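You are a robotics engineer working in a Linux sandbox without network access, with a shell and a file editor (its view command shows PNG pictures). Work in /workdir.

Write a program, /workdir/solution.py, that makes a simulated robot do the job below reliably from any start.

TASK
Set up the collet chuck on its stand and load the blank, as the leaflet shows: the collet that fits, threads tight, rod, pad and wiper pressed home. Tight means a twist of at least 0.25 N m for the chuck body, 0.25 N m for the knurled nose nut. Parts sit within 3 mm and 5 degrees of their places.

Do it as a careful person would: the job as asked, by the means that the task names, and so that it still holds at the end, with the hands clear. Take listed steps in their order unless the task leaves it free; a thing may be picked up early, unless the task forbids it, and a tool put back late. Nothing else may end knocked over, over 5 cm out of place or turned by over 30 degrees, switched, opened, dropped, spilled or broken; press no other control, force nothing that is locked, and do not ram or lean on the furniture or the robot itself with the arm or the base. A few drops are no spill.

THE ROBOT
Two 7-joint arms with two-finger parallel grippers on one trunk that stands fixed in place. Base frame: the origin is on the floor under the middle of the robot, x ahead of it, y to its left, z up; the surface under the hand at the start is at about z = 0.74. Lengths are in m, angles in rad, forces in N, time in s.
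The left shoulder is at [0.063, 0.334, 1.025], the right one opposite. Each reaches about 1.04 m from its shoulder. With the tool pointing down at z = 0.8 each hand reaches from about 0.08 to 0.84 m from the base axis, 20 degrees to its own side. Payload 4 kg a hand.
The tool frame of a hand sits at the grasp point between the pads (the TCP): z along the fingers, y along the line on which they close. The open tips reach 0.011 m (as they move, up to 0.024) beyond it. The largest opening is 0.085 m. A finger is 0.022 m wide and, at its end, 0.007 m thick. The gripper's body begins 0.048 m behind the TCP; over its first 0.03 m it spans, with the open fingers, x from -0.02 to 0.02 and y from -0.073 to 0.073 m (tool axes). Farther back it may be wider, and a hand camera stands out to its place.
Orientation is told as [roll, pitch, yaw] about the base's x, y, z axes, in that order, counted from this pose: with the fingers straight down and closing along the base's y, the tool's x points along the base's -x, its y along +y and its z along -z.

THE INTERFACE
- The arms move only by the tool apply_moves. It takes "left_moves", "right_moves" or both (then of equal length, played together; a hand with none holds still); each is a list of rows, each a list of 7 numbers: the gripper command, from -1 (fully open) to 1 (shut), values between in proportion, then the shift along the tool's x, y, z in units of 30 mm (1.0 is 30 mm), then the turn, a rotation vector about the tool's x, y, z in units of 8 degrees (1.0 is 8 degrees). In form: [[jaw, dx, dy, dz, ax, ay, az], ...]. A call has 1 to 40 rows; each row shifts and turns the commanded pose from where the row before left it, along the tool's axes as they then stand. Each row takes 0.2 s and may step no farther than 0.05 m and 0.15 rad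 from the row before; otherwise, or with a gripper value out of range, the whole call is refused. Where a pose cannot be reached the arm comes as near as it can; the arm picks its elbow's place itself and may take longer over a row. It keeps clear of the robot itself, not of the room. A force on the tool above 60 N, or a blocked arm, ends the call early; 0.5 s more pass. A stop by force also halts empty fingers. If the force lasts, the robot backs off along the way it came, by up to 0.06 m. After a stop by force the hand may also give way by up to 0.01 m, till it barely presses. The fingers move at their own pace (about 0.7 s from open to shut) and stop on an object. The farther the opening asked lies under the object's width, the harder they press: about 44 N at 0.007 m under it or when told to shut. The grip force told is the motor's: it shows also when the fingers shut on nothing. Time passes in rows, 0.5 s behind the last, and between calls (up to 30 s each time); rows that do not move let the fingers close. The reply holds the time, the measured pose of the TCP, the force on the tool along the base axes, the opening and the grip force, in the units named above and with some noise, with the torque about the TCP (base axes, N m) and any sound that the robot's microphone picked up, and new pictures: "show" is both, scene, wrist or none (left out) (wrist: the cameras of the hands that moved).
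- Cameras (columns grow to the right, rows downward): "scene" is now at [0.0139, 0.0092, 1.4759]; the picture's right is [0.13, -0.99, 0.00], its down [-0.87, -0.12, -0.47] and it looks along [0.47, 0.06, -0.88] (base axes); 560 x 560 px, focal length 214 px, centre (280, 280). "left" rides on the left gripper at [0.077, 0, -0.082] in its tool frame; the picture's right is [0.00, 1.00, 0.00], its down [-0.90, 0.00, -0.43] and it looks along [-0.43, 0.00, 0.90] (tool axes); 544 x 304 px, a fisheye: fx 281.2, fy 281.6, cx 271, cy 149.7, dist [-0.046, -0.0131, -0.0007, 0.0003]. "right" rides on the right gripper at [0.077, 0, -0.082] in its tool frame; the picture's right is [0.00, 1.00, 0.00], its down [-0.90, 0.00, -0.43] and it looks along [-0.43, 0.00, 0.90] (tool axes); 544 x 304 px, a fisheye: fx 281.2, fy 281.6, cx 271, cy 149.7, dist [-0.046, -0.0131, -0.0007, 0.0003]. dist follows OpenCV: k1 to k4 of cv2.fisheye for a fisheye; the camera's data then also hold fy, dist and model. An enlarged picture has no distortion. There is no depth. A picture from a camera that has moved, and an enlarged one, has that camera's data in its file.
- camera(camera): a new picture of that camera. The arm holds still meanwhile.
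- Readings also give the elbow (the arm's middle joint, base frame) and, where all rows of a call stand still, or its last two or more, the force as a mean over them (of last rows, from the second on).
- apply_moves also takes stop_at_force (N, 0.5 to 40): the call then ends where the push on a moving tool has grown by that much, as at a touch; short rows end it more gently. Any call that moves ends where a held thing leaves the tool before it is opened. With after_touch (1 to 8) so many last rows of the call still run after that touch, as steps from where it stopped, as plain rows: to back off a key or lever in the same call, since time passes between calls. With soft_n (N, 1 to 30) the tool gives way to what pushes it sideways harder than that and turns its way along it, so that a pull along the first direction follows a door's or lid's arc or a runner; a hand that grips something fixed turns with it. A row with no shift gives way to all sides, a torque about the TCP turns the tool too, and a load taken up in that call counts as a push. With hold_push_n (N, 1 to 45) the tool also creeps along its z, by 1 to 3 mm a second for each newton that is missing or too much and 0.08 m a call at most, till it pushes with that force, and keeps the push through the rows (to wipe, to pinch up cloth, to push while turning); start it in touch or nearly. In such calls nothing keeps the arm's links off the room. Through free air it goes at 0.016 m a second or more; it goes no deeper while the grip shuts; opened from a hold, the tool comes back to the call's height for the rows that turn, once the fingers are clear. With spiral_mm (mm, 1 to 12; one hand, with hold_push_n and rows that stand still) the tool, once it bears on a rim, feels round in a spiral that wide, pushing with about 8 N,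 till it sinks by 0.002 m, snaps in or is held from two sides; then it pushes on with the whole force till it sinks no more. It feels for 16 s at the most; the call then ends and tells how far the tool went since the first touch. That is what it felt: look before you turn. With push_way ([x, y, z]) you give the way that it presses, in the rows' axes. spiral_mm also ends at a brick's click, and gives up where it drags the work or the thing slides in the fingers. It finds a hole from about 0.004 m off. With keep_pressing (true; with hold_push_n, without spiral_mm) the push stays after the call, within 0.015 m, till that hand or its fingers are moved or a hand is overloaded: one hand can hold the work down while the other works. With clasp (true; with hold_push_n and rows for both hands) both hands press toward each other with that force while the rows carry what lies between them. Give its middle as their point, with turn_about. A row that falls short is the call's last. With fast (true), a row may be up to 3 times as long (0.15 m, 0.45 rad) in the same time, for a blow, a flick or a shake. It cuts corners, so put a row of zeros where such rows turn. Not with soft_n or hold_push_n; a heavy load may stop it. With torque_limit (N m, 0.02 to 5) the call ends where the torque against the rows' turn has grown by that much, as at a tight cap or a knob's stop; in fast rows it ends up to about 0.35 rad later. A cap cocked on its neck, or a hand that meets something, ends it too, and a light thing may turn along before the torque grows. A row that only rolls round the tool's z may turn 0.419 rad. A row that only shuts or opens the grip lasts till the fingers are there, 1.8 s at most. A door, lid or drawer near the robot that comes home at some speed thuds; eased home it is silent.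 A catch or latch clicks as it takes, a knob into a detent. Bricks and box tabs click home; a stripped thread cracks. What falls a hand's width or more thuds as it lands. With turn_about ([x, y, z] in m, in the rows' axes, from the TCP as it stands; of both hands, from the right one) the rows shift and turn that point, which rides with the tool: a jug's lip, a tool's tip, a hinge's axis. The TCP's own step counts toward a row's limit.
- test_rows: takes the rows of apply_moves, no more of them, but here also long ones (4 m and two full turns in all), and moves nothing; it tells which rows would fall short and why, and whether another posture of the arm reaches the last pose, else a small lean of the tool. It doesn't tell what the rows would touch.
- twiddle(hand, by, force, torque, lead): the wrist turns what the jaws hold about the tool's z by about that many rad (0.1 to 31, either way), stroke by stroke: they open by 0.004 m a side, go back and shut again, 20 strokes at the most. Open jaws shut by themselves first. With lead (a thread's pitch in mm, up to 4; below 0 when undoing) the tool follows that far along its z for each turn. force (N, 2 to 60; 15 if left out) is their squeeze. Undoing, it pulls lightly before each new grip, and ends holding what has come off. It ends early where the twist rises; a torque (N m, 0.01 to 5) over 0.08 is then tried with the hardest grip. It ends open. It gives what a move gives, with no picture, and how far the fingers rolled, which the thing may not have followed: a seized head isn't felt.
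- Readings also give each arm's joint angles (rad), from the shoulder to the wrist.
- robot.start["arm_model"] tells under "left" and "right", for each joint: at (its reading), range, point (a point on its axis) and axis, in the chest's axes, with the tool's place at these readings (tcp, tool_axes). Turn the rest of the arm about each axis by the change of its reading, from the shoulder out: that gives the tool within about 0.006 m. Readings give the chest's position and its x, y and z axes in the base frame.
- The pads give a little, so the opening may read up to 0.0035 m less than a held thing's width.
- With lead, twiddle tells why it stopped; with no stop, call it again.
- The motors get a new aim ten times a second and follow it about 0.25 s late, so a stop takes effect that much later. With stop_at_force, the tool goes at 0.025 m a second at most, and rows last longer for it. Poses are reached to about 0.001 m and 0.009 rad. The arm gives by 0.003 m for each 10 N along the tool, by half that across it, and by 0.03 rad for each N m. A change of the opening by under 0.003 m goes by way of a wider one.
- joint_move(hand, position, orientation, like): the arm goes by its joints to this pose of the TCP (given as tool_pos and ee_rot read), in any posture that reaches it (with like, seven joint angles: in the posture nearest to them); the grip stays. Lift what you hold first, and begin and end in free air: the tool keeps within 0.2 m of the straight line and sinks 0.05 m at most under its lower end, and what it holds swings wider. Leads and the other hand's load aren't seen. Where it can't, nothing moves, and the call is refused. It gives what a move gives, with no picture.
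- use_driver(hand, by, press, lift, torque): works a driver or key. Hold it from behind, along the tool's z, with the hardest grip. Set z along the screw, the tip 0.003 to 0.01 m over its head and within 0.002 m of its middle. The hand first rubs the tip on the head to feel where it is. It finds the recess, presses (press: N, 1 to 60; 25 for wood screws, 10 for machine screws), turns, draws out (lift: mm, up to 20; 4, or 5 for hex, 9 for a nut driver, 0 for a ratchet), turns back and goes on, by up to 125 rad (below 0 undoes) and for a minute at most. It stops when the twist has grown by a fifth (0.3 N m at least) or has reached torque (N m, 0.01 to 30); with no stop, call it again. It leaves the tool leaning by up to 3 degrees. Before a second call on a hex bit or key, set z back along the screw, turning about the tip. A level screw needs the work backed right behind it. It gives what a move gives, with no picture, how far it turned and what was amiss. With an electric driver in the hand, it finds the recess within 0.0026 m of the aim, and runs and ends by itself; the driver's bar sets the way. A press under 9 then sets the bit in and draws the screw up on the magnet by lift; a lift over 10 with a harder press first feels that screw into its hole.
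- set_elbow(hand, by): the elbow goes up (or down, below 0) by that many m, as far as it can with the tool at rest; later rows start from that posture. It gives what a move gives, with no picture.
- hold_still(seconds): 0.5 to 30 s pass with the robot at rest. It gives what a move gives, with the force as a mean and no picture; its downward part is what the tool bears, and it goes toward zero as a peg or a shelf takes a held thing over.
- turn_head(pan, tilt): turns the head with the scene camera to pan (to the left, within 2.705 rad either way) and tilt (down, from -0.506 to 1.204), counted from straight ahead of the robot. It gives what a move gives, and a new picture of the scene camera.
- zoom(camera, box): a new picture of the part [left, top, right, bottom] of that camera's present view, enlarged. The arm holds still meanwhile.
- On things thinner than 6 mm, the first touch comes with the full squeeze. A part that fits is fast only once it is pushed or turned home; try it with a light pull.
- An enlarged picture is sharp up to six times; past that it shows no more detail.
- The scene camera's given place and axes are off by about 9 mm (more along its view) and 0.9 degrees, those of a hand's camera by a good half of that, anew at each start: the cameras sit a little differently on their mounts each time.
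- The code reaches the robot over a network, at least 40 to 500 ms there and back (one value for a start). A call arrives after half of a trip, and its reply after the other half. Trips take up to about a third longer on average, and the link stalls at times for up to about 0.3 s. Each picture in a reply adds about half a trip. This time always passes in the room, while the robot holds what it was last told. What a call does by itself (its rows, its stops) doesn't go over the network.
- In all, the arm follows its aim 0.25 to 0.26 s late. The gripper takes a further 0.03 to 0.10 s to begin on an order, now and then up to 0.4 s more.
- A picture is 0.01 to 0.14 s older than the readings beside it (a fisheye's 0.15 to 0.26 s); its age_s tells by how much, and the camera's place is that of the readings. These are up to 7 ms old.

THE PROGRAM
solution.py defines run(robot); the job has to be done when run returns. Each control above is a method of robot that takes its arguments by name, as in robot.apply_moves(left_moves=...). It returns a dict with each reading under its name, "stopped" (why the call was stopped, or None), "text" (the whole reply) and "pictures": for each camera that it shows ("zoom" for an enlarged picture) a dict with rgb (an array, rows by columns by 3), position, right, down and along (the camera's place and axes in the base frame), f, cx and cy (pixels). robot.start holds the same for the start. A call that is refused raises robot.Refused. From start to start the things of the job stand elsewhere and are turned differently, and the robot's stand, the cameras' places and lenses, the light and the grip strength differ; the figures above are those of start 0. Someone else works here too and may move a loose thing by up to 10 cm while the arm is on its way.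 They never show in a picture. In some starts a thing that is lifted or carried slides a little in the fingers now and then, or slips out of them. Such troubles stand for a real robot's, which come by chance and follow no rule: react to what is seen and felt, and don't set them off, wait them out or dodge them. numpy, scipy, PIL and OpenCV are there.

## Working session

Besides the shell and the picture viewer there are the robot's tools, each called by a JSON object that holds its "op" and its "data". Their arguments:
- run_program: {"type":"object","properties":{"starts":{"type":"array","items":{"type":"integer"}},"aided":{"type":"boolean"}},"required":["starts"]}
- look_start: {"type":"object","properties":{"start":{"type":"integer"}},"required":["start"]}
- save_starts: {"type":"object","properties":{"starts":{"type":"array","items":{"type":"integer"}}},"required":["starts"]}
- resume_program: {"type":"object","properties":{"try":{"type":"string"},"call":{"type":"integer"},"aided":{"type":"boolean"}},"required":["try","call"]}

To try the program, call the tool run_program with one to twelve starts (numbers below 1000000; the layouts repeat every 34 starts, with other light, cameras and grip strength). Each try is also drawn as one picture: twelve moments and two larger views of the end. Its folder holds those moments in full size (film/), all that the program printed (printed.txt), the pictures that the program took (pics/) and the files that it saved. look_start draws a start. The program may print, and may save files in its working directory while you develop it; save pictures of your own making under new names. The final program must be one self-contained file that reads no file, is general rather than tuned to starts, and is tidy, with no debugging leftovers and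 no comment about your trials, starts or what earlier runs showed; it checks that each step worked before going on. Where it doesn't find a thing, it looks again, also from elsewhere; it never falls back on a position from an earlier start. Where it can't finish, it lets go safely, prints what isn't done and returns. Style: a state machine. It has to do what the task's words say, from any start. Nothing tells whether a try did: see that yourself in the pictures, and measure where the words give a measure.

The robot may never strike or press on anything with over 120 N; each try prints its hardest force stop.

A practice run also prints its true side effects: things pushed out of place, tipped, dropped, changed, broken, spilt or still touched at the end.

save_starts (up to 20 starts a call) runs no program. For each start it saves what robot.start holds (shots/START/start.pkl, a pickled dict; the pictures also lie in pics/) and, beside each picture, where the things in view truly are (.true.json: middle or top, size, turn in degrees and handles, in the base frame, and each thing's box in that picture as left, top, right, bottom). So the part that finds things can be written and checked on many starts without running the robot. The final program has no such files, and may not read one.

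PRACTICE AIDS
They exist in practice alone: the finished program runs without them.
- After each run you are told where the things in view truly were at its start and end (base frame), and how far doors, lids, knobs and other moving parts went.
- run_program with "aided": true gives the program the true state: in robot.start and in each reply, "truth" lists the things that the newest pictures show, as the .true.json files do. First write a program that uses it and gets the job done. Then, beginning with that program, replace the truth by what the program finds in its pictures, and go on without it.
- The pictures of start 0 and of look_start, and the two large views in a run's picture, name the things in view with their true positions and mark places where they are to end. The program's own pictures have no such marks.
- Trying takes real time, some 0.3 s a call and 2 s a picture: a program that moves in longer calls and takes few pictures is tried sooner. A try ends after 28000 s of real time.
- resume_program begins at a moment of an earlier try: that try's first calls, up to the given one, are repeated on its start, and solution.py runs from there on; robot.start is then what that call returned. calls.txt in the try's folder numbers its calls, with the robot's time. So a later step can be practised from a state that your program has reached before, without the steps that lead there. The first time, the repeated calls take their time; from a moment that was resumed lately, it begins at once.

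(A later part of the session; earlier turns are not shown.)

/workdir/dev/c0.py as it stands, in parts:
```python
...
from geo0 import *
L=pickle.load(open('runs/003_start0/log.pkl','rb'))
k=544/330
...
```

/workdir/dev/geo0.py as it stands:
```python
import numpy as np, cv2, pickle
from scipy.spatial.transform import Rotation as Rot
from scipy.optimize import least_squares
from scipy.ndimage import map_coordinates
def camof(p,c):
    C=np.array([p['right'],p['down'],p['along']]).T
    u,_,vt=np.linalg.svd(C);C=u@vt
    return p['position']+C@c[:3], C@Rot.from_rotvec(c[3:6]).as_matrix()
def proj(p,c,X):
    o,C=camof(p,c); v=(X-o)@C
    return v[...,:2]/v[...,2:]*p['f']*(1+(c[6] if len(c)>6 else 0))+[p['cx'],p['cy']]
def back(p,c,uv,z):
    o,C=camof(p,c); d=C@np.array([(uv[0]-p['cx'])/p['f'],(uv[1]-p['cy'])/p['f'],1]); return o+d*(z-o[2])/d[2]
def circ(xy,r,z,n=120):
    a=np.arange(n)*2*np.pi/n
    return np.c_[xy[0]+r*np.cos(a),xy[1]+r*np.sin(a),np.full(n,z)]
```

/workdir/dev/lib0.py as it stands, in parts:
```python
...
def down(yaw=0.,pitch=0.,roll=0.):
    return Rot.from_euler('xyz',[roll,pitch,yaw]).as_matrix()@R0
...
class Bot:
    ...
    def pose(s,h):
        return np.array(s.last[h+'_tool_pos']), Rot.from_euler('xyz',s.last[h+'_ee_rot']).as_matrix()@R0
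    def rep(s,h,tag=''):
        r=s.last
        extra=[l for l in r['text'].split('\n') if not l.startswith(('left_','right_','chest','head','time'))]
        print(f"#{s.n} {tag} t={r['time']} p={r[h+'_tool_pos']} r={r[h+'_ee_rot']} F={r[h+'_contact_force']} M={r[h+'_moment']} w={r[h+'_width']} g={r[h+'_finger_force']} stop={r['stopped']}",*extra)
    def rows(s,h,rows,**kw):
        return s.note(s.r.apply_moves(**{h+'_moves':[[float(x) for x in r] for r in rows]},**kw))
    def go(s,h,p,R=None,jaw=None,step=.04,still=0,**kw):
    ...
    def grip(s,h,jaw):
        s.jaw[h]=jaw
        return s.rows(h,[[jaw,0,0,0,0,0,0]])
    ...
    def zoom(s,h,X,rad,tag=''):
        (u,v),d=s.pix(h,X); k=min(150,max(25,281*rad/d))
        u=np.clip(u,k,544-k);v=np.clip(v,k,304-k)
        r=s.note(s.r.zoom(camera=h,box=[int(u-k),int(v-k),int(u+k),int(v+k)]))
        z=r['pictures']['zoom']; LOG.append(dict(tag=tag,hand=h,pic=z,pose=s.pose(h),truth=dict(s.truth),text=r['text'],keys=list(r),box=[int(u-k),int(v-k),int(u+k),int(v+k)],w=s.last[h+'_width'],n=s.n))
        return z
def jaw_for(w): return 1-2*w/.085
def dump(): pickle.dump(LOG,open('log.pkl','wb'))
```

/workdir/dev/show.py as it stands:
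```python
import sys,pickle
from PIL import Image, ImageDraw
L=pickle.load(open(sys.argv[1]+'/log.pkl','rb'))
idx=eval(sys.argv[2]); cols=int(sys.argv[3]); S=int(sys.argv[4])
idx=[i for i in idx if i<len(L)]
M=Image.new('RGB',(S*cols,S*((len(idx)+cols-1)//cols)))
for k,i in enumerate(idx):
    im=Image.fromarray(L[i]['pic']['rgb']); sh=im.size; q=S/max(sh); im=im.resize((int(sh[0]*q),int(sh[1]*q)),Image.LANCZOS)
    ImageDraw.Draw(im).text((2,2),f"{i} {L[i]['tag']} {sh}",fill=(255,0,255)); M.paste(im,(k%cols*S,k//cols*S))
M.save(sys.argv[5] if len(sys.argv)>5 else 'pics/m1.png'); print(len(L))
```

View /workdir/pics/m1.png

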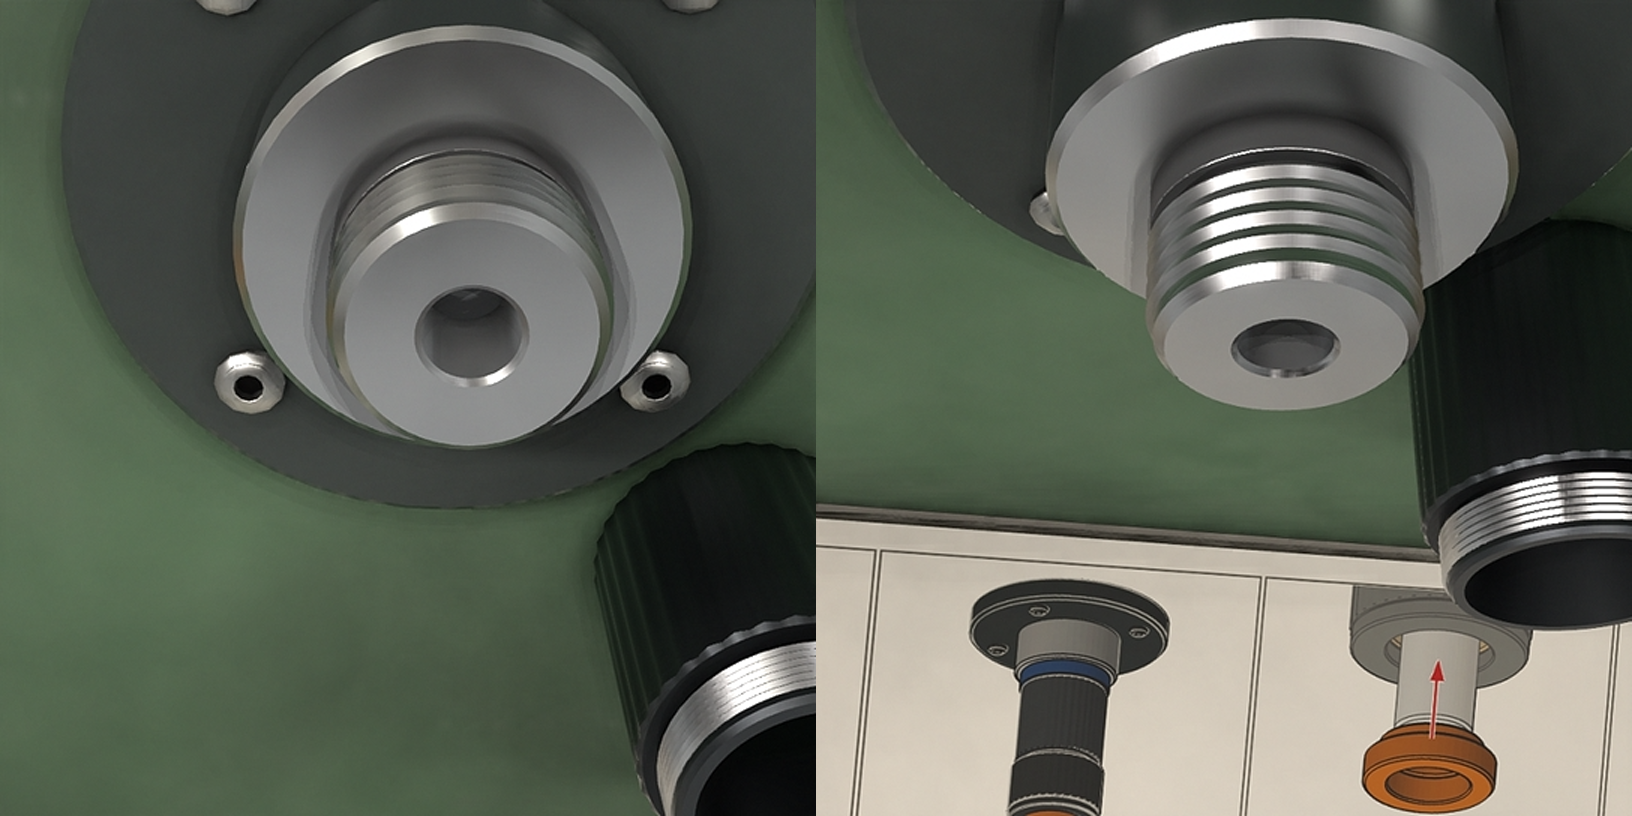

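```bash
cd /workdir; cat > dev/c1.py <<'E'
import sys; sys.path.insert(0,'dev')
from geo0 import *
L=pickle.load(open('runs/003_start0/log.pkl','rb'))
c=np.array([2.6e-03,-6e-04,2.1e-03,-2e-03,6e-04,3.1e-03]); S=np.array([.5944,.1594])
p=L[0]['pic']
for uv,z in (((344,330),.8044),((597,330),.8044),((415,335),.8044),((529,335),.8044),((470,445),.8044),((470,221),.8044),((244,250),.782),((684,240),.782),((460,41),.782),((460,26),.781),((62,150),.754),((460,506),.754)):
    X=back(p,c,np.array(uv)/1.5,z);print(uv,(X[:2]-S).round(4),np.linalg.norm(X[:2]-S).round(4))
def grad(p,s=1.):
    g=cv2.GaussianBlur(np.log(p['rgb'].astype(np.float32)+25),(0,0),s)
    return cv2.Sobel(g,-1,1,0)/8,cv2.Sobel(g,-1,0,1)/8
def edges(p,G,c,xy,r,z,w):
    X=circ(xy,r,z); u=proj(p,c,X); t=np.roll(u,-1,0)-np.roll(u,1,0); n=np.c_[t[:,1],-t[:,0]]; n/=np.linalg.norm(n,axis=1)[:,None]
    k=np.arange(-w,w+.01,.1); P=(u[:,None]+k[None,:,None]*n[:,None]).astype(np.float32)
    g=np.linalg.norm(cv2.remap(G[0],P[...,0],P[...,1],cv2.INTER_CUBIC)*n[:,None,:1]+cv2.remap(G[1],P[...,0],P[...,1],cv2.INTER_CUBIC)*n[:,None,1:],axis=2)
    j=g.argmax(1); ok=(j>0)&(j<len(k)-1)&(g.max(1)>.04)
    return u+k[j][:,None]*n,n,ok
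def calib(idx,c,S,circles,ws,foc=1e-6):
    G={i:grad(L[i]['pic']) for i in idx}
    x=np.r_[c[:6],0,S,np.ravel(circles)]
    for w in ws:
        E={(i,m):edges(L[i]['pic'],G[i],x[:7],x[7:9],*x[9+2*m:11+2*m],w) for i in idx for m in range(len(circles))}
        def res(x):
            return np.concatenate([((proj(L[i]['pic'],x[:7],circ(x[7:9],*x[9+2*m:11+2*m]))-u)*n).sum(1)[ok] for (i,m),(u,n,ok) in E.items()]+[x[:3]/.01,x[3:6]/.02,[x[6]/foc]])
        s=least_squares(res,x,loss='cauchy',f_scale=max(.5,w/5),x_scale=1e-3);x=s.x
    print((x*1000).round(2),np.median(np.abs(s.fun)),len(s.fun))
    return x
np.set_printoptions(suppress=True,linewidth=200)
cs=[(.015,.8044),(.0068,.8044),(.0305,.782),(.063,.754)]
x=calib([0,1,2,3,5,6],c,S,cs,[8,6,5,4,3,3,2,2,2,2])
calib([0,1,2,3,5,6],x,x[7:9],x[9:].reshape(-1,2),[2,2,2,2],.05)
ims=[]
for i in (0,1,5,6,19,22):
    im=L[i]['pic']['rgb'].copy()
    for r,z in x[9:].reshape(-1,2):
        for u in proj(L[i]['pic'],x[:7]*(i<10),circ(x[7:9],r,z,60)): cv2.circle(im,tuple(np.round(u).astype(int).tolist()),1,(255,0,0),-1)
    ims.append(im)
cv2.imwrite('pics/m1.png',np.vstack([np.hstack(ims[:3]),np.hstack(ims[3:])])[...,::-1])
E
python3 dev/c1.py
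```

```text
(344, 330) [-0.0006 -0.0153] 0.0153
(597, 330) [-0.0005  0.0155] 0.0155
(415, 335) [ 0.0001 -0.0067] 0.0067
(529, 335) [0.0001 0.0072] 0.0072
(470, 445) [0.0159 0.0004] 0.0159
(470, 221) [-0.0149 -0.0003] 0.0149
(244, 250) [-0.0014 -0.0299] 0.0299
(684, 240) [-0.0027  0.0305] 0.0306
(460, 41) [-0.0304 -0.0007] 0.0305
(460, 26) [-0.0321 -0.0007] 0.0321
(62, 150) [-0.0061 -0.061 ] 0.0613
(460, 506) [0.061  0.0022] 0.061
[  2.72  -0.84   2.24  -1.55  -0.79   8.32   0.   594.46 159.4   15.51 804.55   6.19 803.74  30.51 780.66  61.93 752.83] 0.30123055787791514 2211
[  2.79   0.24   1.1    2.23  -1.38   9.79  27.3  594.61 159.18  15.16 805.07   6.05 804.3   29.78 781.52  60.41 753.8 ] 0.30002041619667247 2202
```

View /workdir/pics/m1.png

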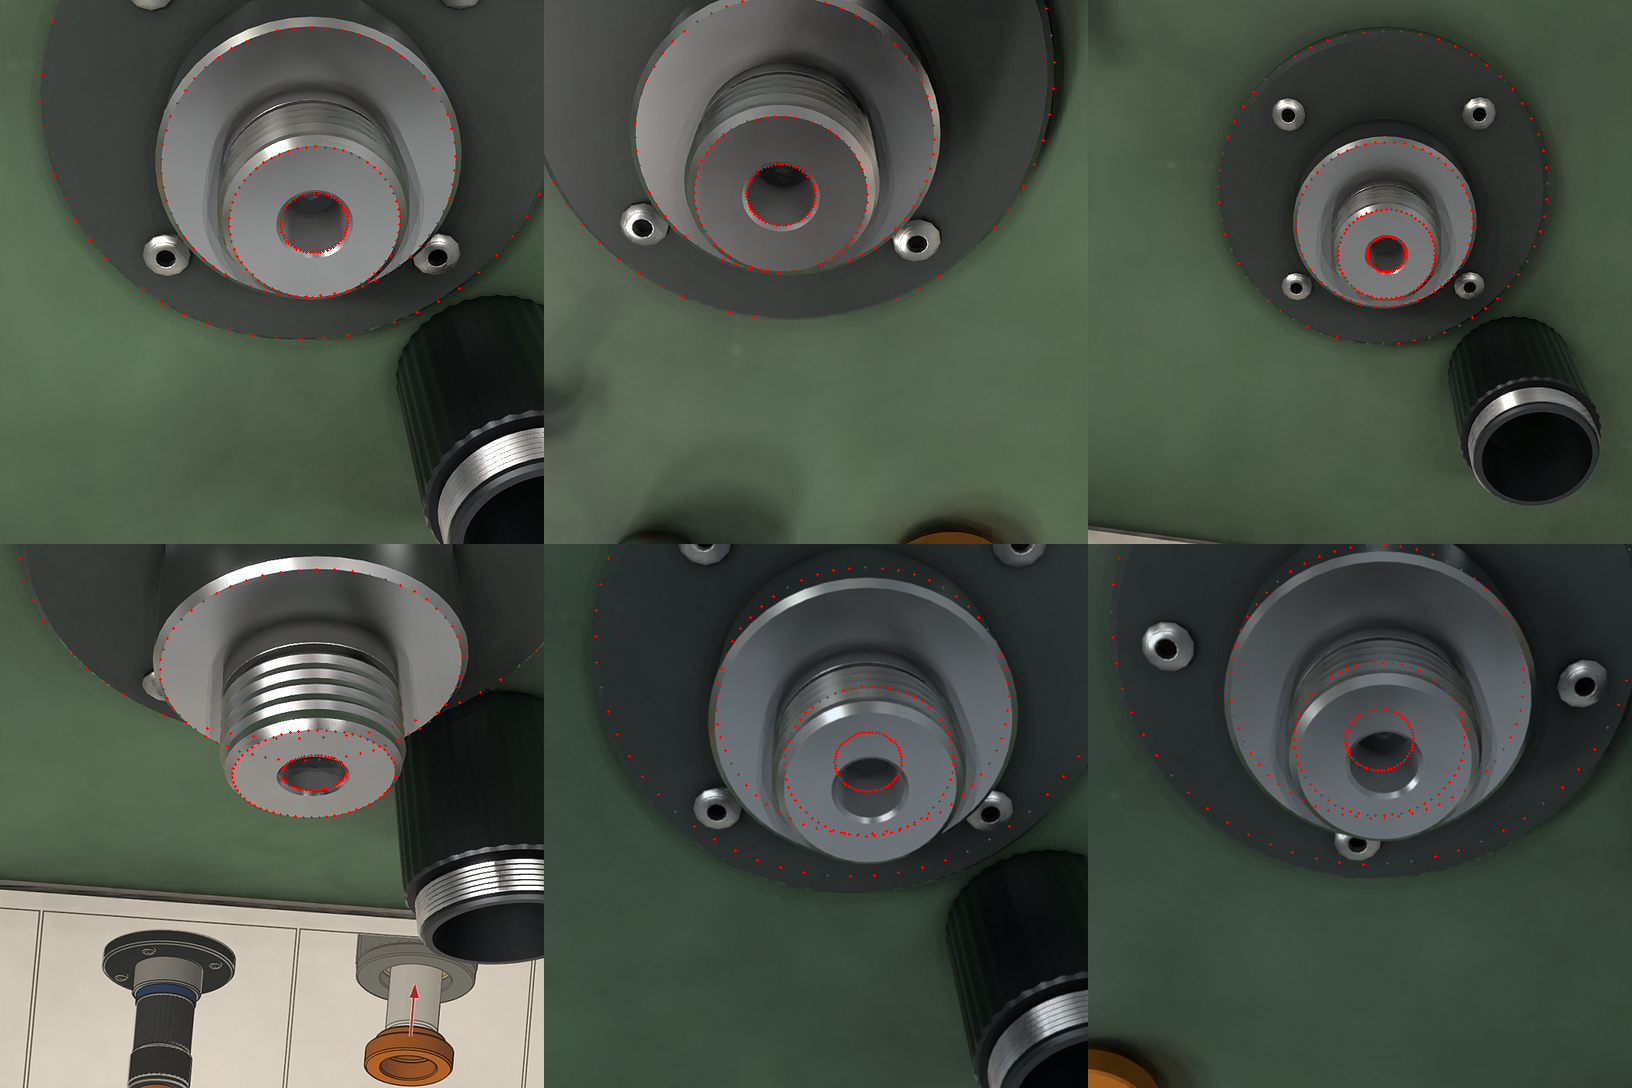

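```bash
cd /workdir; cat > dev/c2.py <<'E'
exec(open('dev/c1.py').read().split('ims=[]')[0].replace('print(uv,','(uv,'))
from scipy.ndimage import maximum_filter
xl=x
xr=calib([19,20,22,23,24],np.array([0,-.0045,0,0,0,0]),x[7:9],x[9:].reshape(-1,2),[14,12,10,8,6,5,4,3,3,2,2,2,2])
pickle.dump((xl,xr),open('dev/cal0.pkl','wb'))
def score(i,c,xy,rs,zs,G):
    p=L[i]['pic']; a=np.arange(90)*2*np.pi/90
    X=np.stack(np.broadcast_arrays(xy[0]+rs[:,None,None]*np.cos(a),xy[1]+rs[:,None,None]*np.sin(a),zs[None,:,None]),-1)
    u=proj(p,c,X); t=np.roll(u,-1,2)-np.roll(u,1,2); t/=np.linalg.norm(t,axis=-1,keepdims=True)
    U=u.reshape(-1,90,2).astype(np.float32); t=t.reshape(-1,90,2); out=[]
    for k in range(0,len(U),20000):
        V=U[k:k+20000];T=t[k:k+20000]
        gx=cv2.remap(G[0],V[...,0],V[...,1],1);gy=cv2.remap(G[1],V[...,0],V[...,1],1)
        g=np.linalg.norm(gx*T[...,1:]-gy*T[...,:1],axis=-1); h=np.linalg.norm(gx*T[...,:1]+gy*T[...,1:],axis=-1)
        g=np.maximum(g-3*h,0)
        out.append((g/(g+.06)).mean(1))
    return np.concatenate(out).reshape(len(rs),len(zs))
from scipy.optimize import minimize
for idx,seed in (((0,1,2,6),(.0155,.0646)),((7,8),(.027,.01)),((9,10),(.0095,.014)),((13,14),(.0205,.009)),((15,16),(.0215,.062)),((17,18),(.0048,.044)),((25,26),(.0205,.014)),((27,28),(.0115,.041)),((29,30),(.0215,.035)),((31,32),(.0115,.07)),((33,34),(.0175,.035))):
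    n=L[idx[0]]['tag']; c=(xl if idx[0]<19 else xr)[:6]; G={i:grad(L[i]['pic']) for i in idx}
    if n=='stand': xy=xl[7:9];R=.034;H=.067;t=xy
    else:
        T=L[idx[0]]['truth'][n]; t=np.array(T['centre'][:2]);R=T['size'][0]/2+.001;H=T['size'][2]+.002
        rs=np.arange(.003,R,.0002);zs=seed[1]+.74+np.arange(-.002,.0021,.0002)
        def f(d):
            s=sum(score(i,c,t+d/1000,rs,zs,G[i]) for i in idx); return -np.mean(s**6)**(1/6)
        best=min((np.array([a,b]) for a in np.arange(-1.5,1.6,.5) for b in np.arange(-1.5,1.6,.5)),key=f)
        xy=t+minimize(f,best,method='Nelder-Mead',options=dict(xatol=.03,fatol=1,initial_simplex=[best,best+[.3,0],best+[0,.3]])).x/1000
    rs=np.arange(.003,R,.0001);zs=np.arange(.739,.74+H,.0002)
    s=sum(score(i,c,xy,rs,zs,G[i]) for i in idx)/len(idx)
    pk=np.argwhere((s==maximum_filter(s,(7,7))));pk=sorted(pk,key=lambda q:-s[tuple(q)])[:11]
    print(n,((xy-t)*1000).round(2),' '.join(f"({rs[a]*1000:.1f},{(zs[b]-.74)*1000:.1f}):{s[a,b]:.2f}" for a,b in pk))
E
python3 dev/c2.py
```

```text
[  2.72  -0.84   2.24  -1.55  -0.79   8.32   0.   594.46 159.4   15.51 804.55   6.19 803.74  30.51 780.66  61.93 752.83] 0.30123055787791514 2211
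[  2.79   0.24   1.1    2.23  -1.38   9.79  27.3  594.61 159.18  15.16 805.07   6.05 804.3   29.78 781.52  60.41 753.8 ] 0.30002041619667247 2202
[ -1.31   5.62 -19.18 -12.     9.9  -19.52  -0.   595.01 160.12  16.86 828.87   6.17 829.8   31.81 805.4   61.44 779.66] 0.3424303641102664 1780
stand [0. 0.] (6.2,63.6):0.65 (15.5,64.4):0.62 (31.9,39.0):0.62 (30.5,40.6):0.60 (17.0,63.2):0.55 (7.0,64.6):0.52 (18.1,60.0):0.44 (20.2,56.6):0.29 (17.9,49.2):0.29 (17.8,42.2):0.27 (20.8,55.4):0.27
blue spacer ring [-0.08 -1.19] (18.5,8.8):0.69 (28.0,9.4):0.67 (19.5,10.0):0.57 (27.9,-0.0):0.33 (18.4,1.2):0.32 (16.9,3.4):0.30 (16.0,5.2):0.30 (19.5,-0.4):0.27 (23.9,3.6):0.20 (28.9,5.6):0.19 (23.2,4.2):0.18
brass stop pad [-0.74 -1.01] (10.5,13.6):0.70 (9.4,14.6):0.61 (11.2,11.6):0.38 (10.4,10.6):0.34 (10.5,0.8):0.32 (8.7,8.6):0.21 (7.6,10.2):0.16 (5.2,5.0):0.12 (4.4,3.4):0.11 (4.1,-1.0):0.10 (3.2,2.0):0.10
bronze thrust ring [-0.81 -0.8 ] (16.3,9.2):0.80 (21.4,9.2):0.70 (20.6,10.0):0.64 (17.1,10.2):0.62 (21.3,1.2):0.38 (14.8,4.6):0.35 (15.0,3.6):0.34 (15.5,3.6):0.34 (19.3,7.0):0.32 (17.9,-0.6):0.28 (22.3,4.8):0.28
chuck body [-1.18 -1.05] (20.2,62.8):0.87 (23.3,60.8):0.63 (22.2,62.8):0.53 (24.0,52.6):0.44 (22.8,59.2):0.42 (21.4,63.6):0.31 (23.9,58.6):0.31 (24.2,57.4):0.31 (21.5,60.8):0.29 (25.2,56.2):0.28 (22.1,57.2):0.26
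stop rod [-1.88 -0.32] (10.8,22.0):0.61 (4.7,45.4):0.58 (6.0,44.2):0.56 (5.8,23.6):0.25 (6.1,18.6):0.24 (5.9,3.0):0.22 (5.2,1.0):0.21 (5.7,2.0):0.21 (6.1,20.8):0.21 (10.9,18.0):0.19 (3.6,15.6):0.17
orange wiper ring [3.89 0.46] (18.3,12.0):0.23 (16.2,10.0):0.22 (19.2,11.4):0.21 (17.1,9.2):0.21 (17.4,14.2):0.19 (19.9,12.4):0.18 (19.9,13.4):0.18 (22.0,15.8):0.17 (15.1,16.0):0.17 (13.6,12.4):0.16 (11.3,14.4):0.15
green band collet [4.6 0.6] (9.3,40.0):0.28 (10.2,39.6):0.23 (11.6,38.2):0.20 (13.1,28.4):0.19 (10.4,22.2):0.19 (9.3,21.4):0.19 (18.7,42.4):0.18 (10.1,23.4):0.18 (9.9,19.4):0.18 (13.9,27.4):0.18 (10.4,20.8):0.18
red band collet [-1.33 -0.23] (3.5,35.6):0.23 (4.3,36.4):0.21 (3.5,37.2):0.19 (8.1,40.8):0.18 (12.6,31.6):0.17 (9.0,40.0):0.17 (4.9,23.2):0.16 (6.4,26.4):0.16 (7.0,27.0):0.16 (3.6,41.0):0.15 (4.3,40.4):0.15
slim sleeve blank [15.29  0.31] (9.5,71.8):0.36 (8.6,69.6):0.33 (13.5,71.6):0.28 (12.1,64.2):0.17 (13.1,66.2):0.16 (7.1,66.8):0.14 (11.0,66.4):0.14 (5.8,64.6):0.13 (10.5,61.6):0.12 (5.7,69.8):0.11 (9.7,59.8):0.11
knurled nose nut [-0.36  0.09] (21.0,35.6):0.20 (27.0,24.4):0.19 (21.5,34.8):0.16 (29.9,12.6):0.15 (19.7,0.2):0.14 (22.9,4.6):0.14 (28.7,30.2):0.14 (29.3,11.6):0.14 (26.2,25.6):0.14 (23.3,31.2):0.14 (24.3,5.6):0.14
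```

```bash
cd /workdir; sed -i 's/def calib(idx,c,S,circles,ws,foc=1e-6):/def calib(idx,c,S,circles,ws,foc=1e-6,fix=0):/; s#\[x\[6\]/foc\]\])#[x[6]/foc],(x[9:]-np.ravel(circles))*fix])#' dev/c1.py
python3 - <<'E'
s=open('/workdir/dev/c2.py').read()
s=s.replace("x[9:].reshape(-1,2),[14,12,10,8,6,5,4,3,3,2,2,2,2])","np.array([(6.2,63.7),(15.5,64.5),(32,39),(30.5,40.5),(17,63.1),(7,64.5),(62,12.8)])/1000+[0,.74],[14,12,10,8,6,5,4,3,3,2,2,2,2],fix=1e6)")
s=s.replace("in (((0,1,2,6),(.0155,.0646)),((7,8),(.027,.01)),((9,10),(.0095,.014)),((13,14),(.0205,.009)),((15,16),(.0215,.062)),((17,18),(.0048,.044)),","in (")
open('/workdir/dev/c2.py','w').write(s)
E
python3 dev/c2.py
```

```text
[  2.72  -0.84   2.24  -1.55  -0.79   8.32   0.   594.46 159.4   15.51 804.55   6.19 803.74  30.51 780.66  61.93 752.83] 0.3009533630137252 2219
[  2.79   0.24   1.1    2.23  -1.38   9.79  27.3  594.61 159.18  15.16 805.07   6.05 804.3   29.78 781.52  60.41 753.8 ] 0.2997672517809674 2210
[  0.02  -4.78   2.51  -7.41   3.27  -1.77   0.   595.28 160.37   6.2  803.7   17.23 804.5   32.   779.    32.16 780.5   17.   803.1    6.2  804.5   62.   752.8 ] 0.6004952277589651 3033
orange wiper ring [0.77 0.41] (13.2,14.4):0.75 (21.1,14.2):0.75 (20.4,15.0):0.49 (21.1,6.6):0.36 (13.3,1.6):0.27 (15.9,-0.4):0.26 (12.0,7.6):0.26 (10.6,7.2):0.25 (13.2,6.6):0.25 (11.3,8.4):0.25 (14.1,-0.0):0.24
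green band collet [-0.11  0.36] (10.3,41.2):0.64 (21.5,36.4):0.62 (15.0,42.2):0.53 (11.3,42.2):0.53 (16.0,41.2):0.52 (17.9,37.4):0.36 (18.4,39.6):0.33 (16.6,39.0):0.29 (17.8,42.6):0.27 (16.0,38.6):0.27 (16.6,36.6):0.27
red band collet [0.2  0.62] (12.8,41.2):0.69 (21.5,36.4):0.56 (13.9,42.4):0.50 (14.4,43.0):0.49 (15.0,42.4):0.49 (21.0,37.2):0.48 (15.9,41.0):0.45 (17.9,37.6):0.39 (16.3,38.8):0.35 (21.7,26.8):0.34 (17.7,40.2):0.32
slim sleeve blank [-0.36  0.04] (12.6,70.0):0.68 (8.1,71.0):0.60 (11.5,71.2):0.58 (7.0,70.0):0.57 (12.1,1.6):0.21 (6.0,71.8):0.20 (10.0,68.0):0.20 (9.7,72.0):0.20 (13.1,1.6):0.20 (12.5,0.8):0.20 (11.3,67.2):0.18
knurled nose nut [0.74 0.13] (17.1,35.0):0.70 (28.6,34.8):0.60 (27.8,35.6):0.48 (28.1,29.0):0.30 (28.4,30.0):0.29 (29.2,30.2):0.27 (29.3,31.0):0.25 (28.7,-0.2):0.25 (24.0,25.2):0.20 (26.6,28.4):0.20 (26.0,27.0):0.18
```

```bash
cd /workdir; cat >> dev/lib0.py <<'E'
def tip(w): return .0245-.05715*(1-np.sqrt(1-((w/2-.0052)/.05715)**2))
def tr(b,n):
    t=b.truth[n]; print('    truth',n,t['centre'],'tilt',t['tilt'],'yaw',t['yaw'],t['foot_top_z'])
def fine(b,h,p,R,n=2):
    for i in range(n): b.go(h,p,R,still=1)
def pick(b,h,n,dia,tipz,R,openw=None,under=None):
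    X=np.array(b.truth[n]['centre']); z=.74+tipz+tip(dia)
    b.go(h,[*b.pose(h)[0][:2],max(.93,b.pose(h)[0][2])])
    b.go(h,[*X[:2],.93],R,jaw=jaw_for(openw or min(.085,dia+.02)))
    b.go(h,[*X[:2],z+.03],R); fine(b,h,[*X[:2],z],R); b.rep(h,'at '+n)
    b.grip(h,1 if under is None else jaw_for(dia-under)); b.rep(h,'grip')
    b.go(h,[*X[:2],z+.03],R,still=2); b.rep(h,'lift')
    b.zoom(h,b.pose(h)[0]-[0,0,.02],.05,'held '+n); tr(b,n)
    return z-.74
def release(b,h,dia,n):
    b.grip(h,jaw_for(min(.085,dia+.02))); p,R=b.pose(h); b.go(h,p+[0,0,.04],still=2); b.zoom(h,p-[0,0,.02],.05,'placed '+n); tr(b,n)
E
sed -i 's/if not l.startswith((.left_.,.right_.,.chest.,.head.,.time.))/if not l.startswith(("left_","right_","chest","head","time")) and "joints allow" not in l/' dev/lib0.py
cat > dev/e2.py <<'E'
def run(robot):
    b=Bot(robot); h='left'; S=np.array([.5945,.1594]); R=down(-.8)
    def over(off,foot,n):
        b.go(h,[*b.pose(h)[0][:2],.74+off+foot+.03],R); b.go(h,[*S,.74+off+foot+.03],R); fine(b,h,[*S,.74+off+foot+.004],R); b.rep(h,'over')
        b.zoom(h,b.pose(h)[0]-[0,0,.035],.06,'over '+n); tr(b,n)
    def steps(off,n,d,lim):
        for i in range(n):
            r=b.rows(h,[[b.jaw[h],0,0,d/.03,0,0,0]]+[[b.jaw[h],0,0,0,0,0,0]]*2); b.rep(h,f'foot {1000*(b.pose(h)[0][2]-.74-off):.1f}')
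            if r[h+'_contact_force'][2]>lim or r['stopped']: break
    try:
        b.go(h,[*S,.9],R); b.rep(h)
        for i in range(2): b.rows(h,[[-1,0,0,0,0,0,0]]); b.rep(h,'zero')
        for i in range(5): b.rows(h,[[-1,0,0,.01,0,0,0]]); b.rep(h,'dz.3')
        for i in range(4): b.go(h,[*S,.9],R); b.rep(h,'corr')
        n='stop rod'; off=pick(b,h,n,.012,.024,R); over(off,.064,n); steps(off,16,.002,35); release(b,h,.012,n)
        n='brass stop pad'; off=pick(b,h,n,.021,.002,R); over(off,.092,n); steps(off,14,.002,35); release(b,h,.021,n)
        n='blue spacer ring'; off=pick(b,h,n,.056,.002,R); over(off,.10,n); b.go(h,[*S,.74+off+.038],R,stop_at_force=6,step=.005); b.rep(h,f'foot {1000*(b.pose(h)[0][2]-.74-off):.1f}'); release(b,h,.056,n)
        n='chuck body'; off=pick(b,h,n,.054,.022,R); over(off,.10,n); b.go(h,[*S,.74+off+.05],R,stop_at_force=6,step=.005); b.rep(h,f'foot {1000*(b.pose(h)[0][2]-.74-off):.1f}')
        b.zoom(h,b.pose(h)[0]-[0,0,.035],.06,'on '+n); tr(b,n)
    finally: dump()
E
cat dev/lib0.py dev/e2.py > solution.py
```

```text
(no output)
```

{"op": "run_program", "data": {"starts": [0], "aided": true}}

```text
start 0: the program ran to its end; ended at 124 s after 106 calls; force stops 0; side effects: ck body is still touched; picture: runs/004_start0/film.png
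truly, at the start (base frame, m): blue spacer ring middle [0.415, 0.287, 0.745], turned 26.0 degrees; red band collet middle [0.438, -0.107, 0.761], turned -9.0 degrees; slim sleeve blank middle [0.626, -0.066, 0.775], turned 87.0 degrees; bronze thrust ring middle [0.66, 0.54, 0.744], turned 19.0 degrees; stop rod middle [0.515, 0.045, 0.762], turned 79.0 degrees; brass stop pad middle [0.433, 0.379, 0.747], turned -19.0 degrees; chuck body middle [0.677, 0.216, 0.771], turned -109.0 degrees; knurled nose nut middle [0.786, -0.257, 0.758], turned 173.0 degrees; orange wiper ring middle [0.655, -0.004, 0.747], turned 6.0 degrees; stop rod holder middle [0.56, 0.33, 0.749], turned -90.0 degrees; green band collet middle [0.56, -0.01, 0.761], turned -90.0 degrees
truly, at the end (base frame, m): blue spacer ring middle [0.595, 0.159, 0.785], turned 26.0 degrees; red band collet middle [0.438, -0.107, 0.761], turned -9.0 degrees; slim sleeve blank middle [0.626, -0.066, 0.775], turned 87.0 degrees; bronze thrust ring middle [0.66, 0.54, 0.744], turned 19.0 degrees; stop rod middle [0.595, 0.16, 0.81], turned 79.0 degrees; brass stop pad middle [0.595, 0.16, 0.829], turned -19.0 degrees; chuck body middle [0.595, 0.16, 0.832], turned -111.0 degrees; knurled nose nut middle [0.786, -0.257, 0.758], turned 173.0 degrees; orange wiper ring middle [0.655, -0.004, 0.747], turned 6.0 degrees; green band collet middle [0.56, -0.01, 0.761], turned -90.0 degrees; stop rod holder middle [0.56, 0.33, 0.749], turned -90.0 degrees; chuck leaflet middle [0.882, 0.147, 0.873], turned -100.0 degrees
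yaw -19.0 [0.822, 0.836]
#79 at blue spacer ring t=91.5 p=[0.4159, 0.2872, 0.7631] r=[0.002, -0.002, -0.801] F=[-0.7, 0.8, -1.0] M=[0.01, 0.01, -0.02] w=0.0763 g=0.1 stop=None
#80 grip t=93.3 p=[0.416, 0.2872, 0.7632] r=[-0.007, -0.004, -0.801] F=[0.6, -0.3, 0.5] M=[0.05, 0.02, -0.02] w=0.0559 g=44.0 stop=None
#81 lift t=94.6 p=[0.4147, 0.2873, 0.7915] r=[0.0, 0.005, -0.794] F=[-0.6, -0.5, 0.4] M=[0.01, 0.0, -0.01] w=0.0559 g=43.4 stop=None
    truth blue spacer ring [0.415, 0.287, 0.774] tilt 0 yaw 26.0 [0.768, 0.779]
#86 over t=100.0 p=[0.5954, 0.1592, 0.8654] r=[0.0, 0.0, -0.804] F=[0.1, 0.4, 0.0] M=[-0.02, -0.02, 0.01] w=0.0559 g=43.5 stop=None
    truth blue spacer ring [0.595, 0.159, 0.847] tilt 0 yaw 26.0 [0.842, 0.853]
#88 foot 41.2 t=104.1 p=[0.5952, 0.1596, 0.803] r=[0.0, 0.0, -0.796] F=[-0.6, 0.0, 0.4] M=[-0.01, 0.03, 0.0] w=0.0559 g=43.7 stop=stopped in row 14 (left hand): the force on the tool changed by as much as was asked; the commanded pose now lies on the row's line, as far along as the tool got stopped in row 14 (left hand): the force on the tool changed by as much as was asked; the commanded pose now lies on the row's line, as far along as the tool got
    truth blue spacer ring [0.595, 0.159, 0.785] tilt 0 yaw 26.0 [0.78, 0.79]
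#96 at chuck body t=113.0 p=[0.6773, 0.2157, 0.7822] r=[0.0, 0.0, -0.799] F=[-1.0, -0.1, 0.5] M=[0.03, 0.01, 0.02] w=0.0744 g=0.0 stop=None
#97 grip t=114.7 p=[0.6769, 0.216, 0.7822] r=[-0.002, 0.0, -0.801] F=[-0.3, -2.3, 1.0] M=[0.05, -0.06, 0.0] w=0.0539 g=43.2 stop=None
#98 lift t=116.0 p=[0.6762, 0.2177, 0.8118] r=[0.003, -0.002, -0.798] F=[0.6, 0.2, -5.1] M=[-0.05, -0.01, 0.04] w=0.0539 g=43.6 stop=None
    truth chuck body [0.676, 0.218, 0.8] tilt 0 yaw -109.0 [0.769, 0.831]
#103 over t=121.0 p=[0.595, 0.1589, 0.886] r=[0.0, -0.002, -0.803] F=[0.1, 0.7, -5.3] M=[0.01, -0.01, 0.01] w=0.0539 g=43.6 stop=None
    truth chuck body [0.595, 0.159, 0.874] tilt 0 yaw -110.0 [0.843, 0.905]
#105 foot 61.6 t=123.9 p=[0.5952, 0.1598, 0.8438] r=[0.0, -0.003, -0.803] F=[4.1, -0.1, -7.1] M=[-0.19, 0.26, -0.02] w=0.0535 g=44.0 stop=stopped in row 10 (left hand): the force on the tool changed by as much as was asked; the commanded pose now lies on the row's line, as far along as the tool got stopped in row 10 (left hand): the force on the tool changed by as much as was asked; the commanded pose now lies on the row's line, as far along as the tool got
    truth chuck body [0.595, 0.16, 0.832] tilt 0 yaw -111.0 [0.8, 0.863]
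```

```bash
cd /workdir; head -58 runs/004_start0/printed.txt | sed 's/stop=None//; s/t=[0-9.]* //; s/, /,/g; s/ M=[^ ]*//' | cut -c1-220;  python3 dev/show.py runs/004_start0 "range(0,12)" 4 400
```

```text
#1  p=[0.595,0.1579,0.8998] r=[-0.004,0.005,-0.801] F=[0.1,0.8,-0.1] w=0.0852 g=0.1 
#2 zero p=[0.5945,0.1584,0.9] r=[-0.003,0.002,-0.799] F=[0.1,0.1,0.3] w=0.0852 g=0.0 
#3 zero p=[0.5945,0.1584,0.9001] r=[-0.003,0.002,-0.799] F=[-0.2,-0.4,0.3] w=0.0852 g=0.1 
#4 dz.3 p=[0.5945,0.1584,0.9] r=[-0.003,0.002,-0.799] F=[0.3,-0.2,0.3] w=0.0852 g=0.1 
#5 dz.3 p=[0.5945,0.1584,0.9] r=[-0.003,0.002,-0.799] F=[-0.7,-0.2,0.4] w=0.0852 g=0.1 
#6 dz.3 p=[0.5943,0.1597,0.8999] r=[-0.003,0.002,-0.799] F=[1.1,0.1,-0.8] w=0.0852 g=0.1 
#7 dz.3 p=[0.5943,0.1594,0.8988] r=[-0.003,0.002,-0.799] F=[-0.5,-0.2,0.7] w=0.0852 g=0.0 
#8 dz.3 p=[0.5943,0.1595,0.8988] r=[-0.003,0.002,-0.799] F=[-0.1,0.0,-0.3] w=0.0852 g=0.0 
#9 corr p=[0.5942,0.1594,0.8998] r=[0.004,-0.004,-0.799] F=[-0.7,1.0,0.7] w=0.0852 g=0.0 
#10 corr p=[0.5942,0.1586,0.9001] r=[-0.003,0.002,-0.799] F=[-0.4,0.3,0.5] w=0.0852 g=0.0 
#11 corr p=[0.5951,0.1598,0.9] r=[-0.003,0.002,-0.799] F=[-0.2,0.1,0.1] w=0.0852 g=0.0 
#12 corr p=[0.595,0.1596,0.8998] r=[0.003,-0.004,-0.808] F=[-0.3,-0.4,-0.2] w=0.0852 g=0.1 
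#17 at stop rod p=[0.5142,0.0441,0.7881] r=[0.003,-0.005,-0.804] F=[-0.7,-0.2,-0.1] w=0.0318 g=0.1 
#18 grip p=[0.5144,0.0442,0.7883] r=[0.004,-0.007,-0.804] F=[1.1,0.5,0.4] w=0.0114 g=43.9 
#19 lift p=[0.514,0.0445,0.8189] r=[-0.002,0.004,-0.798] F=[0.5,0.0,-0.2] w=0.0114 g=43.9 
    truth stop rod [0.513,0.045,0.793] tilt 1 yaw 79.0 [0.77,0.815]
#24 over p=[0.5941,0.1599,0.8561] r=[0.001,0.003,-0.799] F=[-0.1,-0.1,-1.0] w=0.0114 g=43.4 
    truth stop rod [0.594,0.161,0.83] tilt 1 yaw 79.0 [0.808,0.852]
#26 foot 65.7 p=[0.5941,0.159,0.8542] r=[0.001,0.003,-0.799] F=[0.4,0.7,0.0] w=0.0114 g=44.0 
#27 foot 63.1 p=[0.5945,0.1589,0.8516] r=[0.001,0.003,-0.799] F=[-0.2,0.7,-0.5] w=0.0114 g=43.8 
#28 foot 62.1 p=[0.595,0.1594,0.8506] r=[0.003,0.0,-0.808] F=[1.5,-1.0,1.5] w=0.0114 g=43.6 
#29 foot 59.1 p=[0.595,0.1593,0.8476] r=[0.005,-0.002,-0.808] F=[2.4,0.8,-0.2] w=0.0114 g=43.9 
#30 foot 57.4 p=[0.5951,0.1592,0.8459] r=[0.005,-0.002,-0.808] F=[3.1,-0.3,1.7] w=0.0114 g=43.9 
#31 foot 55.5 p=[0.5953,0.159,0.844] r=[0.005,-0.002,-0.808] F=[2.2,0.1,-0.1] w=0.0114 g=43.8 
#32 foot 53.8 p=[0.5952,0.159,0.8423] r=[0.005,-0.002,-0.808] F=[2.7,0.6,0.3] w=0.0114 g=43.6 
#33 foot 51.3 p=[0.5949,0.1592,0.8398] r=[0.005,-0.002,-0.808] F=[3.6,-0.9,0.5] w=0.0114 g=43.7 
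#34 foot 49.6 p=[0.5951,0.1592,0.8381] r=[0.005,0.0,-0.808] F=[3.2,-0.5,0.8] w=0.0114 g=42.9 
#35 foot 48.9 p=[0.5951,0.1592,0.8374] r=[0.005,-0.002,-0.808] F=[2.8,-0.6,3.1] w=0.0114 g=44.1 
#36 foot 48.0 p=[0.5956,0.1594,0.8365] r=[0.004,-0.004,-0.808] F=[4.8,-0.1,4.2] w=0.0114 g=44.5  heard: snap
#37 foot 48.0 p=[0.5956,0.1594,0.8365] r=[0.004,-0.004,-0.808] F=[2.8,0.3,8.2] w=0.0114 g=44.2 
#38 foot 48.0 p=[0.5956,0.1594,0.8365] r=[0.004,-0.002,-0.808] F=[-1.5,0.6,11.6] w=0.0114 g=43.8 
#39 foot 48.0 p=[0.5956,0.1595,0.8365] r=[0.004,-0.004,-0.808] F=[-0.6,1.0,14.7] w=0.0114 g=43.8 
#40 foot 48.0 p=[0.5956,0.1595,0.8365] r=[0.004,-0.004,-0.808] F=[-2.1,2.0,18.0] w=0.0114 g=44.2 
#41 foot 48.0 p=[0.5956,0.1595,0.8365] r=[0.004,-0.004,-0.808] F=[-3.8,1.4,21.9] w=0.0114 g=43.8 
    truth stop rod [0.595,0.16,0.81] tilt 0 yaw 79.0 [0.788,0.832]
#49 at brass stop pad p=[0.4326,0.3785,0.7665] r=[-0.002,-0.007,-0.794] F=[-0.2,-0.2,-0.3] w=0.0417 g=0.0 
#50 grip p=[0.4324,0.3785,0.7666] r=[-0.007,-0.003,-0.794] F=[0.6,1.0,-0.1] w=0.0206 g=43.5 
#51 lift p=[0.4337,0.3791,0.7969] r=[-0.002,0.004,-0.803] F=[0.2,-0.1,0.3] w=0.0206 g=43.6 
    truth brass stop pad [0.434,0.379,0.777] tilt 1 yaw -20.0 [0.77,0.784]
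#56 over p=[0.5955,0.16,0.8626] r=[-0.002,0.0,-0.801] F=[0.8,-0.3,0.0] w=0.0206 g=43.8 
    truth brass stop pad [0.595,0.16,0.843] tilt 1 yaw -20.0 [0.836,0.85]
#58 foot 94.9 p=[0.5944,0.1598,0.8612] r=[-0.002,0.0,-0.801] F=[-1.3,-0.6,-0.7] w=0.0206 g=43.6 
#59 foot 93.4 p=[0.5944,0.1597,0.8597] r=[-0.002,0.0,-0.801] F=[-0.1,-0.5,-1.5] w=0.0206 g=43.4 
#60 foot 91.0 p=[0.5944,0.1599,0.8573] r=[-0.002,0.002,-0.801] F=[-0.5,0.6,0.1] w=0.0206 g=44.3 
#61 foot 89.0 p=[0.5944,0.16,0.8553] r=[-0.002,0.0,-0.801] F=[0.5,0.4,-0.5] w=0.0206 g=43.5 
#62 foot 88.4 p=[0.5945,0.1601,0.8547] r=[0.0,-0.002,-0.801] F=[2.7,0.0,0.4] w=0.0206 g=43.6 
#63 foot 85.8 p=[0.5945,0.1598,0.8521] r=[-0.002,0.0,-0.801] F=[0.9,0.0,0.1] w=0.0206 g=44.0 
#64 foot 84.0 p=[0.595,0.1598,0.8503] r=[-0.002,0.0,-0.801] F=[0.5,-0.4,0.0] w=0.0206 g=43.4 
#65 foot 82.9 p=[0.5949,0.16,0.8492] r=[-0.002,-0.002,-0.801] F=[1.2,1.6,1.8] w=0.0206 g=44.2  heard: snap
#66 foot 82.9 p=[0.5949,0.16,0.8492] r=[0.0,-0.002,-0.801] F=[0.6,2.5,5.9] w=0.0206 g=44.1 
#67 foot 82.8 p=[0.5949,0.16,0.8491] r=[-0.002,-0.002,-0.801] F=[-0.4,3.4,8.4] w=0.0206 g=44.5 
#68 foot 82.8 p=[0.5949,0.16,0.8491] r=[-0.002,-0.002,-0.801] F=[-1.5,2.8,11.4] w=0.0206 g=44.2 
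#69 foot 82.8 p=[0.5949,0.16,0.8491] r=[0.0,-0.002,-0.801] F=[-3.2,2.0,14.7] w=0.0206 g=43.7 
#70 foot 82.8 p=[0.5949,0.16,0.8491] r=[0.0,-0.003,-0.801] F=[-3.1,3.8,18.0] w=0.0206 g=43.7 
#71 foot 82.6 p=[0.5949,0.16,0.8489] r=[0.0,-0.003,-0.801] F=[-4.1,4.0,21.0] w=0.0206 g=43.5 
    truth brass stop pad [0.595,0.16,0.829] tilt 0 yaw -19.0 [0.822,0.836]
#79 at blue spacer ring p=[0.4159,0.2872,0.7631] r=[0.002,-0.002,-0.801] F=[-0.7,0.8,-1.0] w=0.0763 g=0.1 
#80 grip p=[0.416,0.2872,0.7632] r=[-0.007,-0.004,-0.801] F=[0.6,-0.3,0.5] w=0.0559 g=44.0 
12
```

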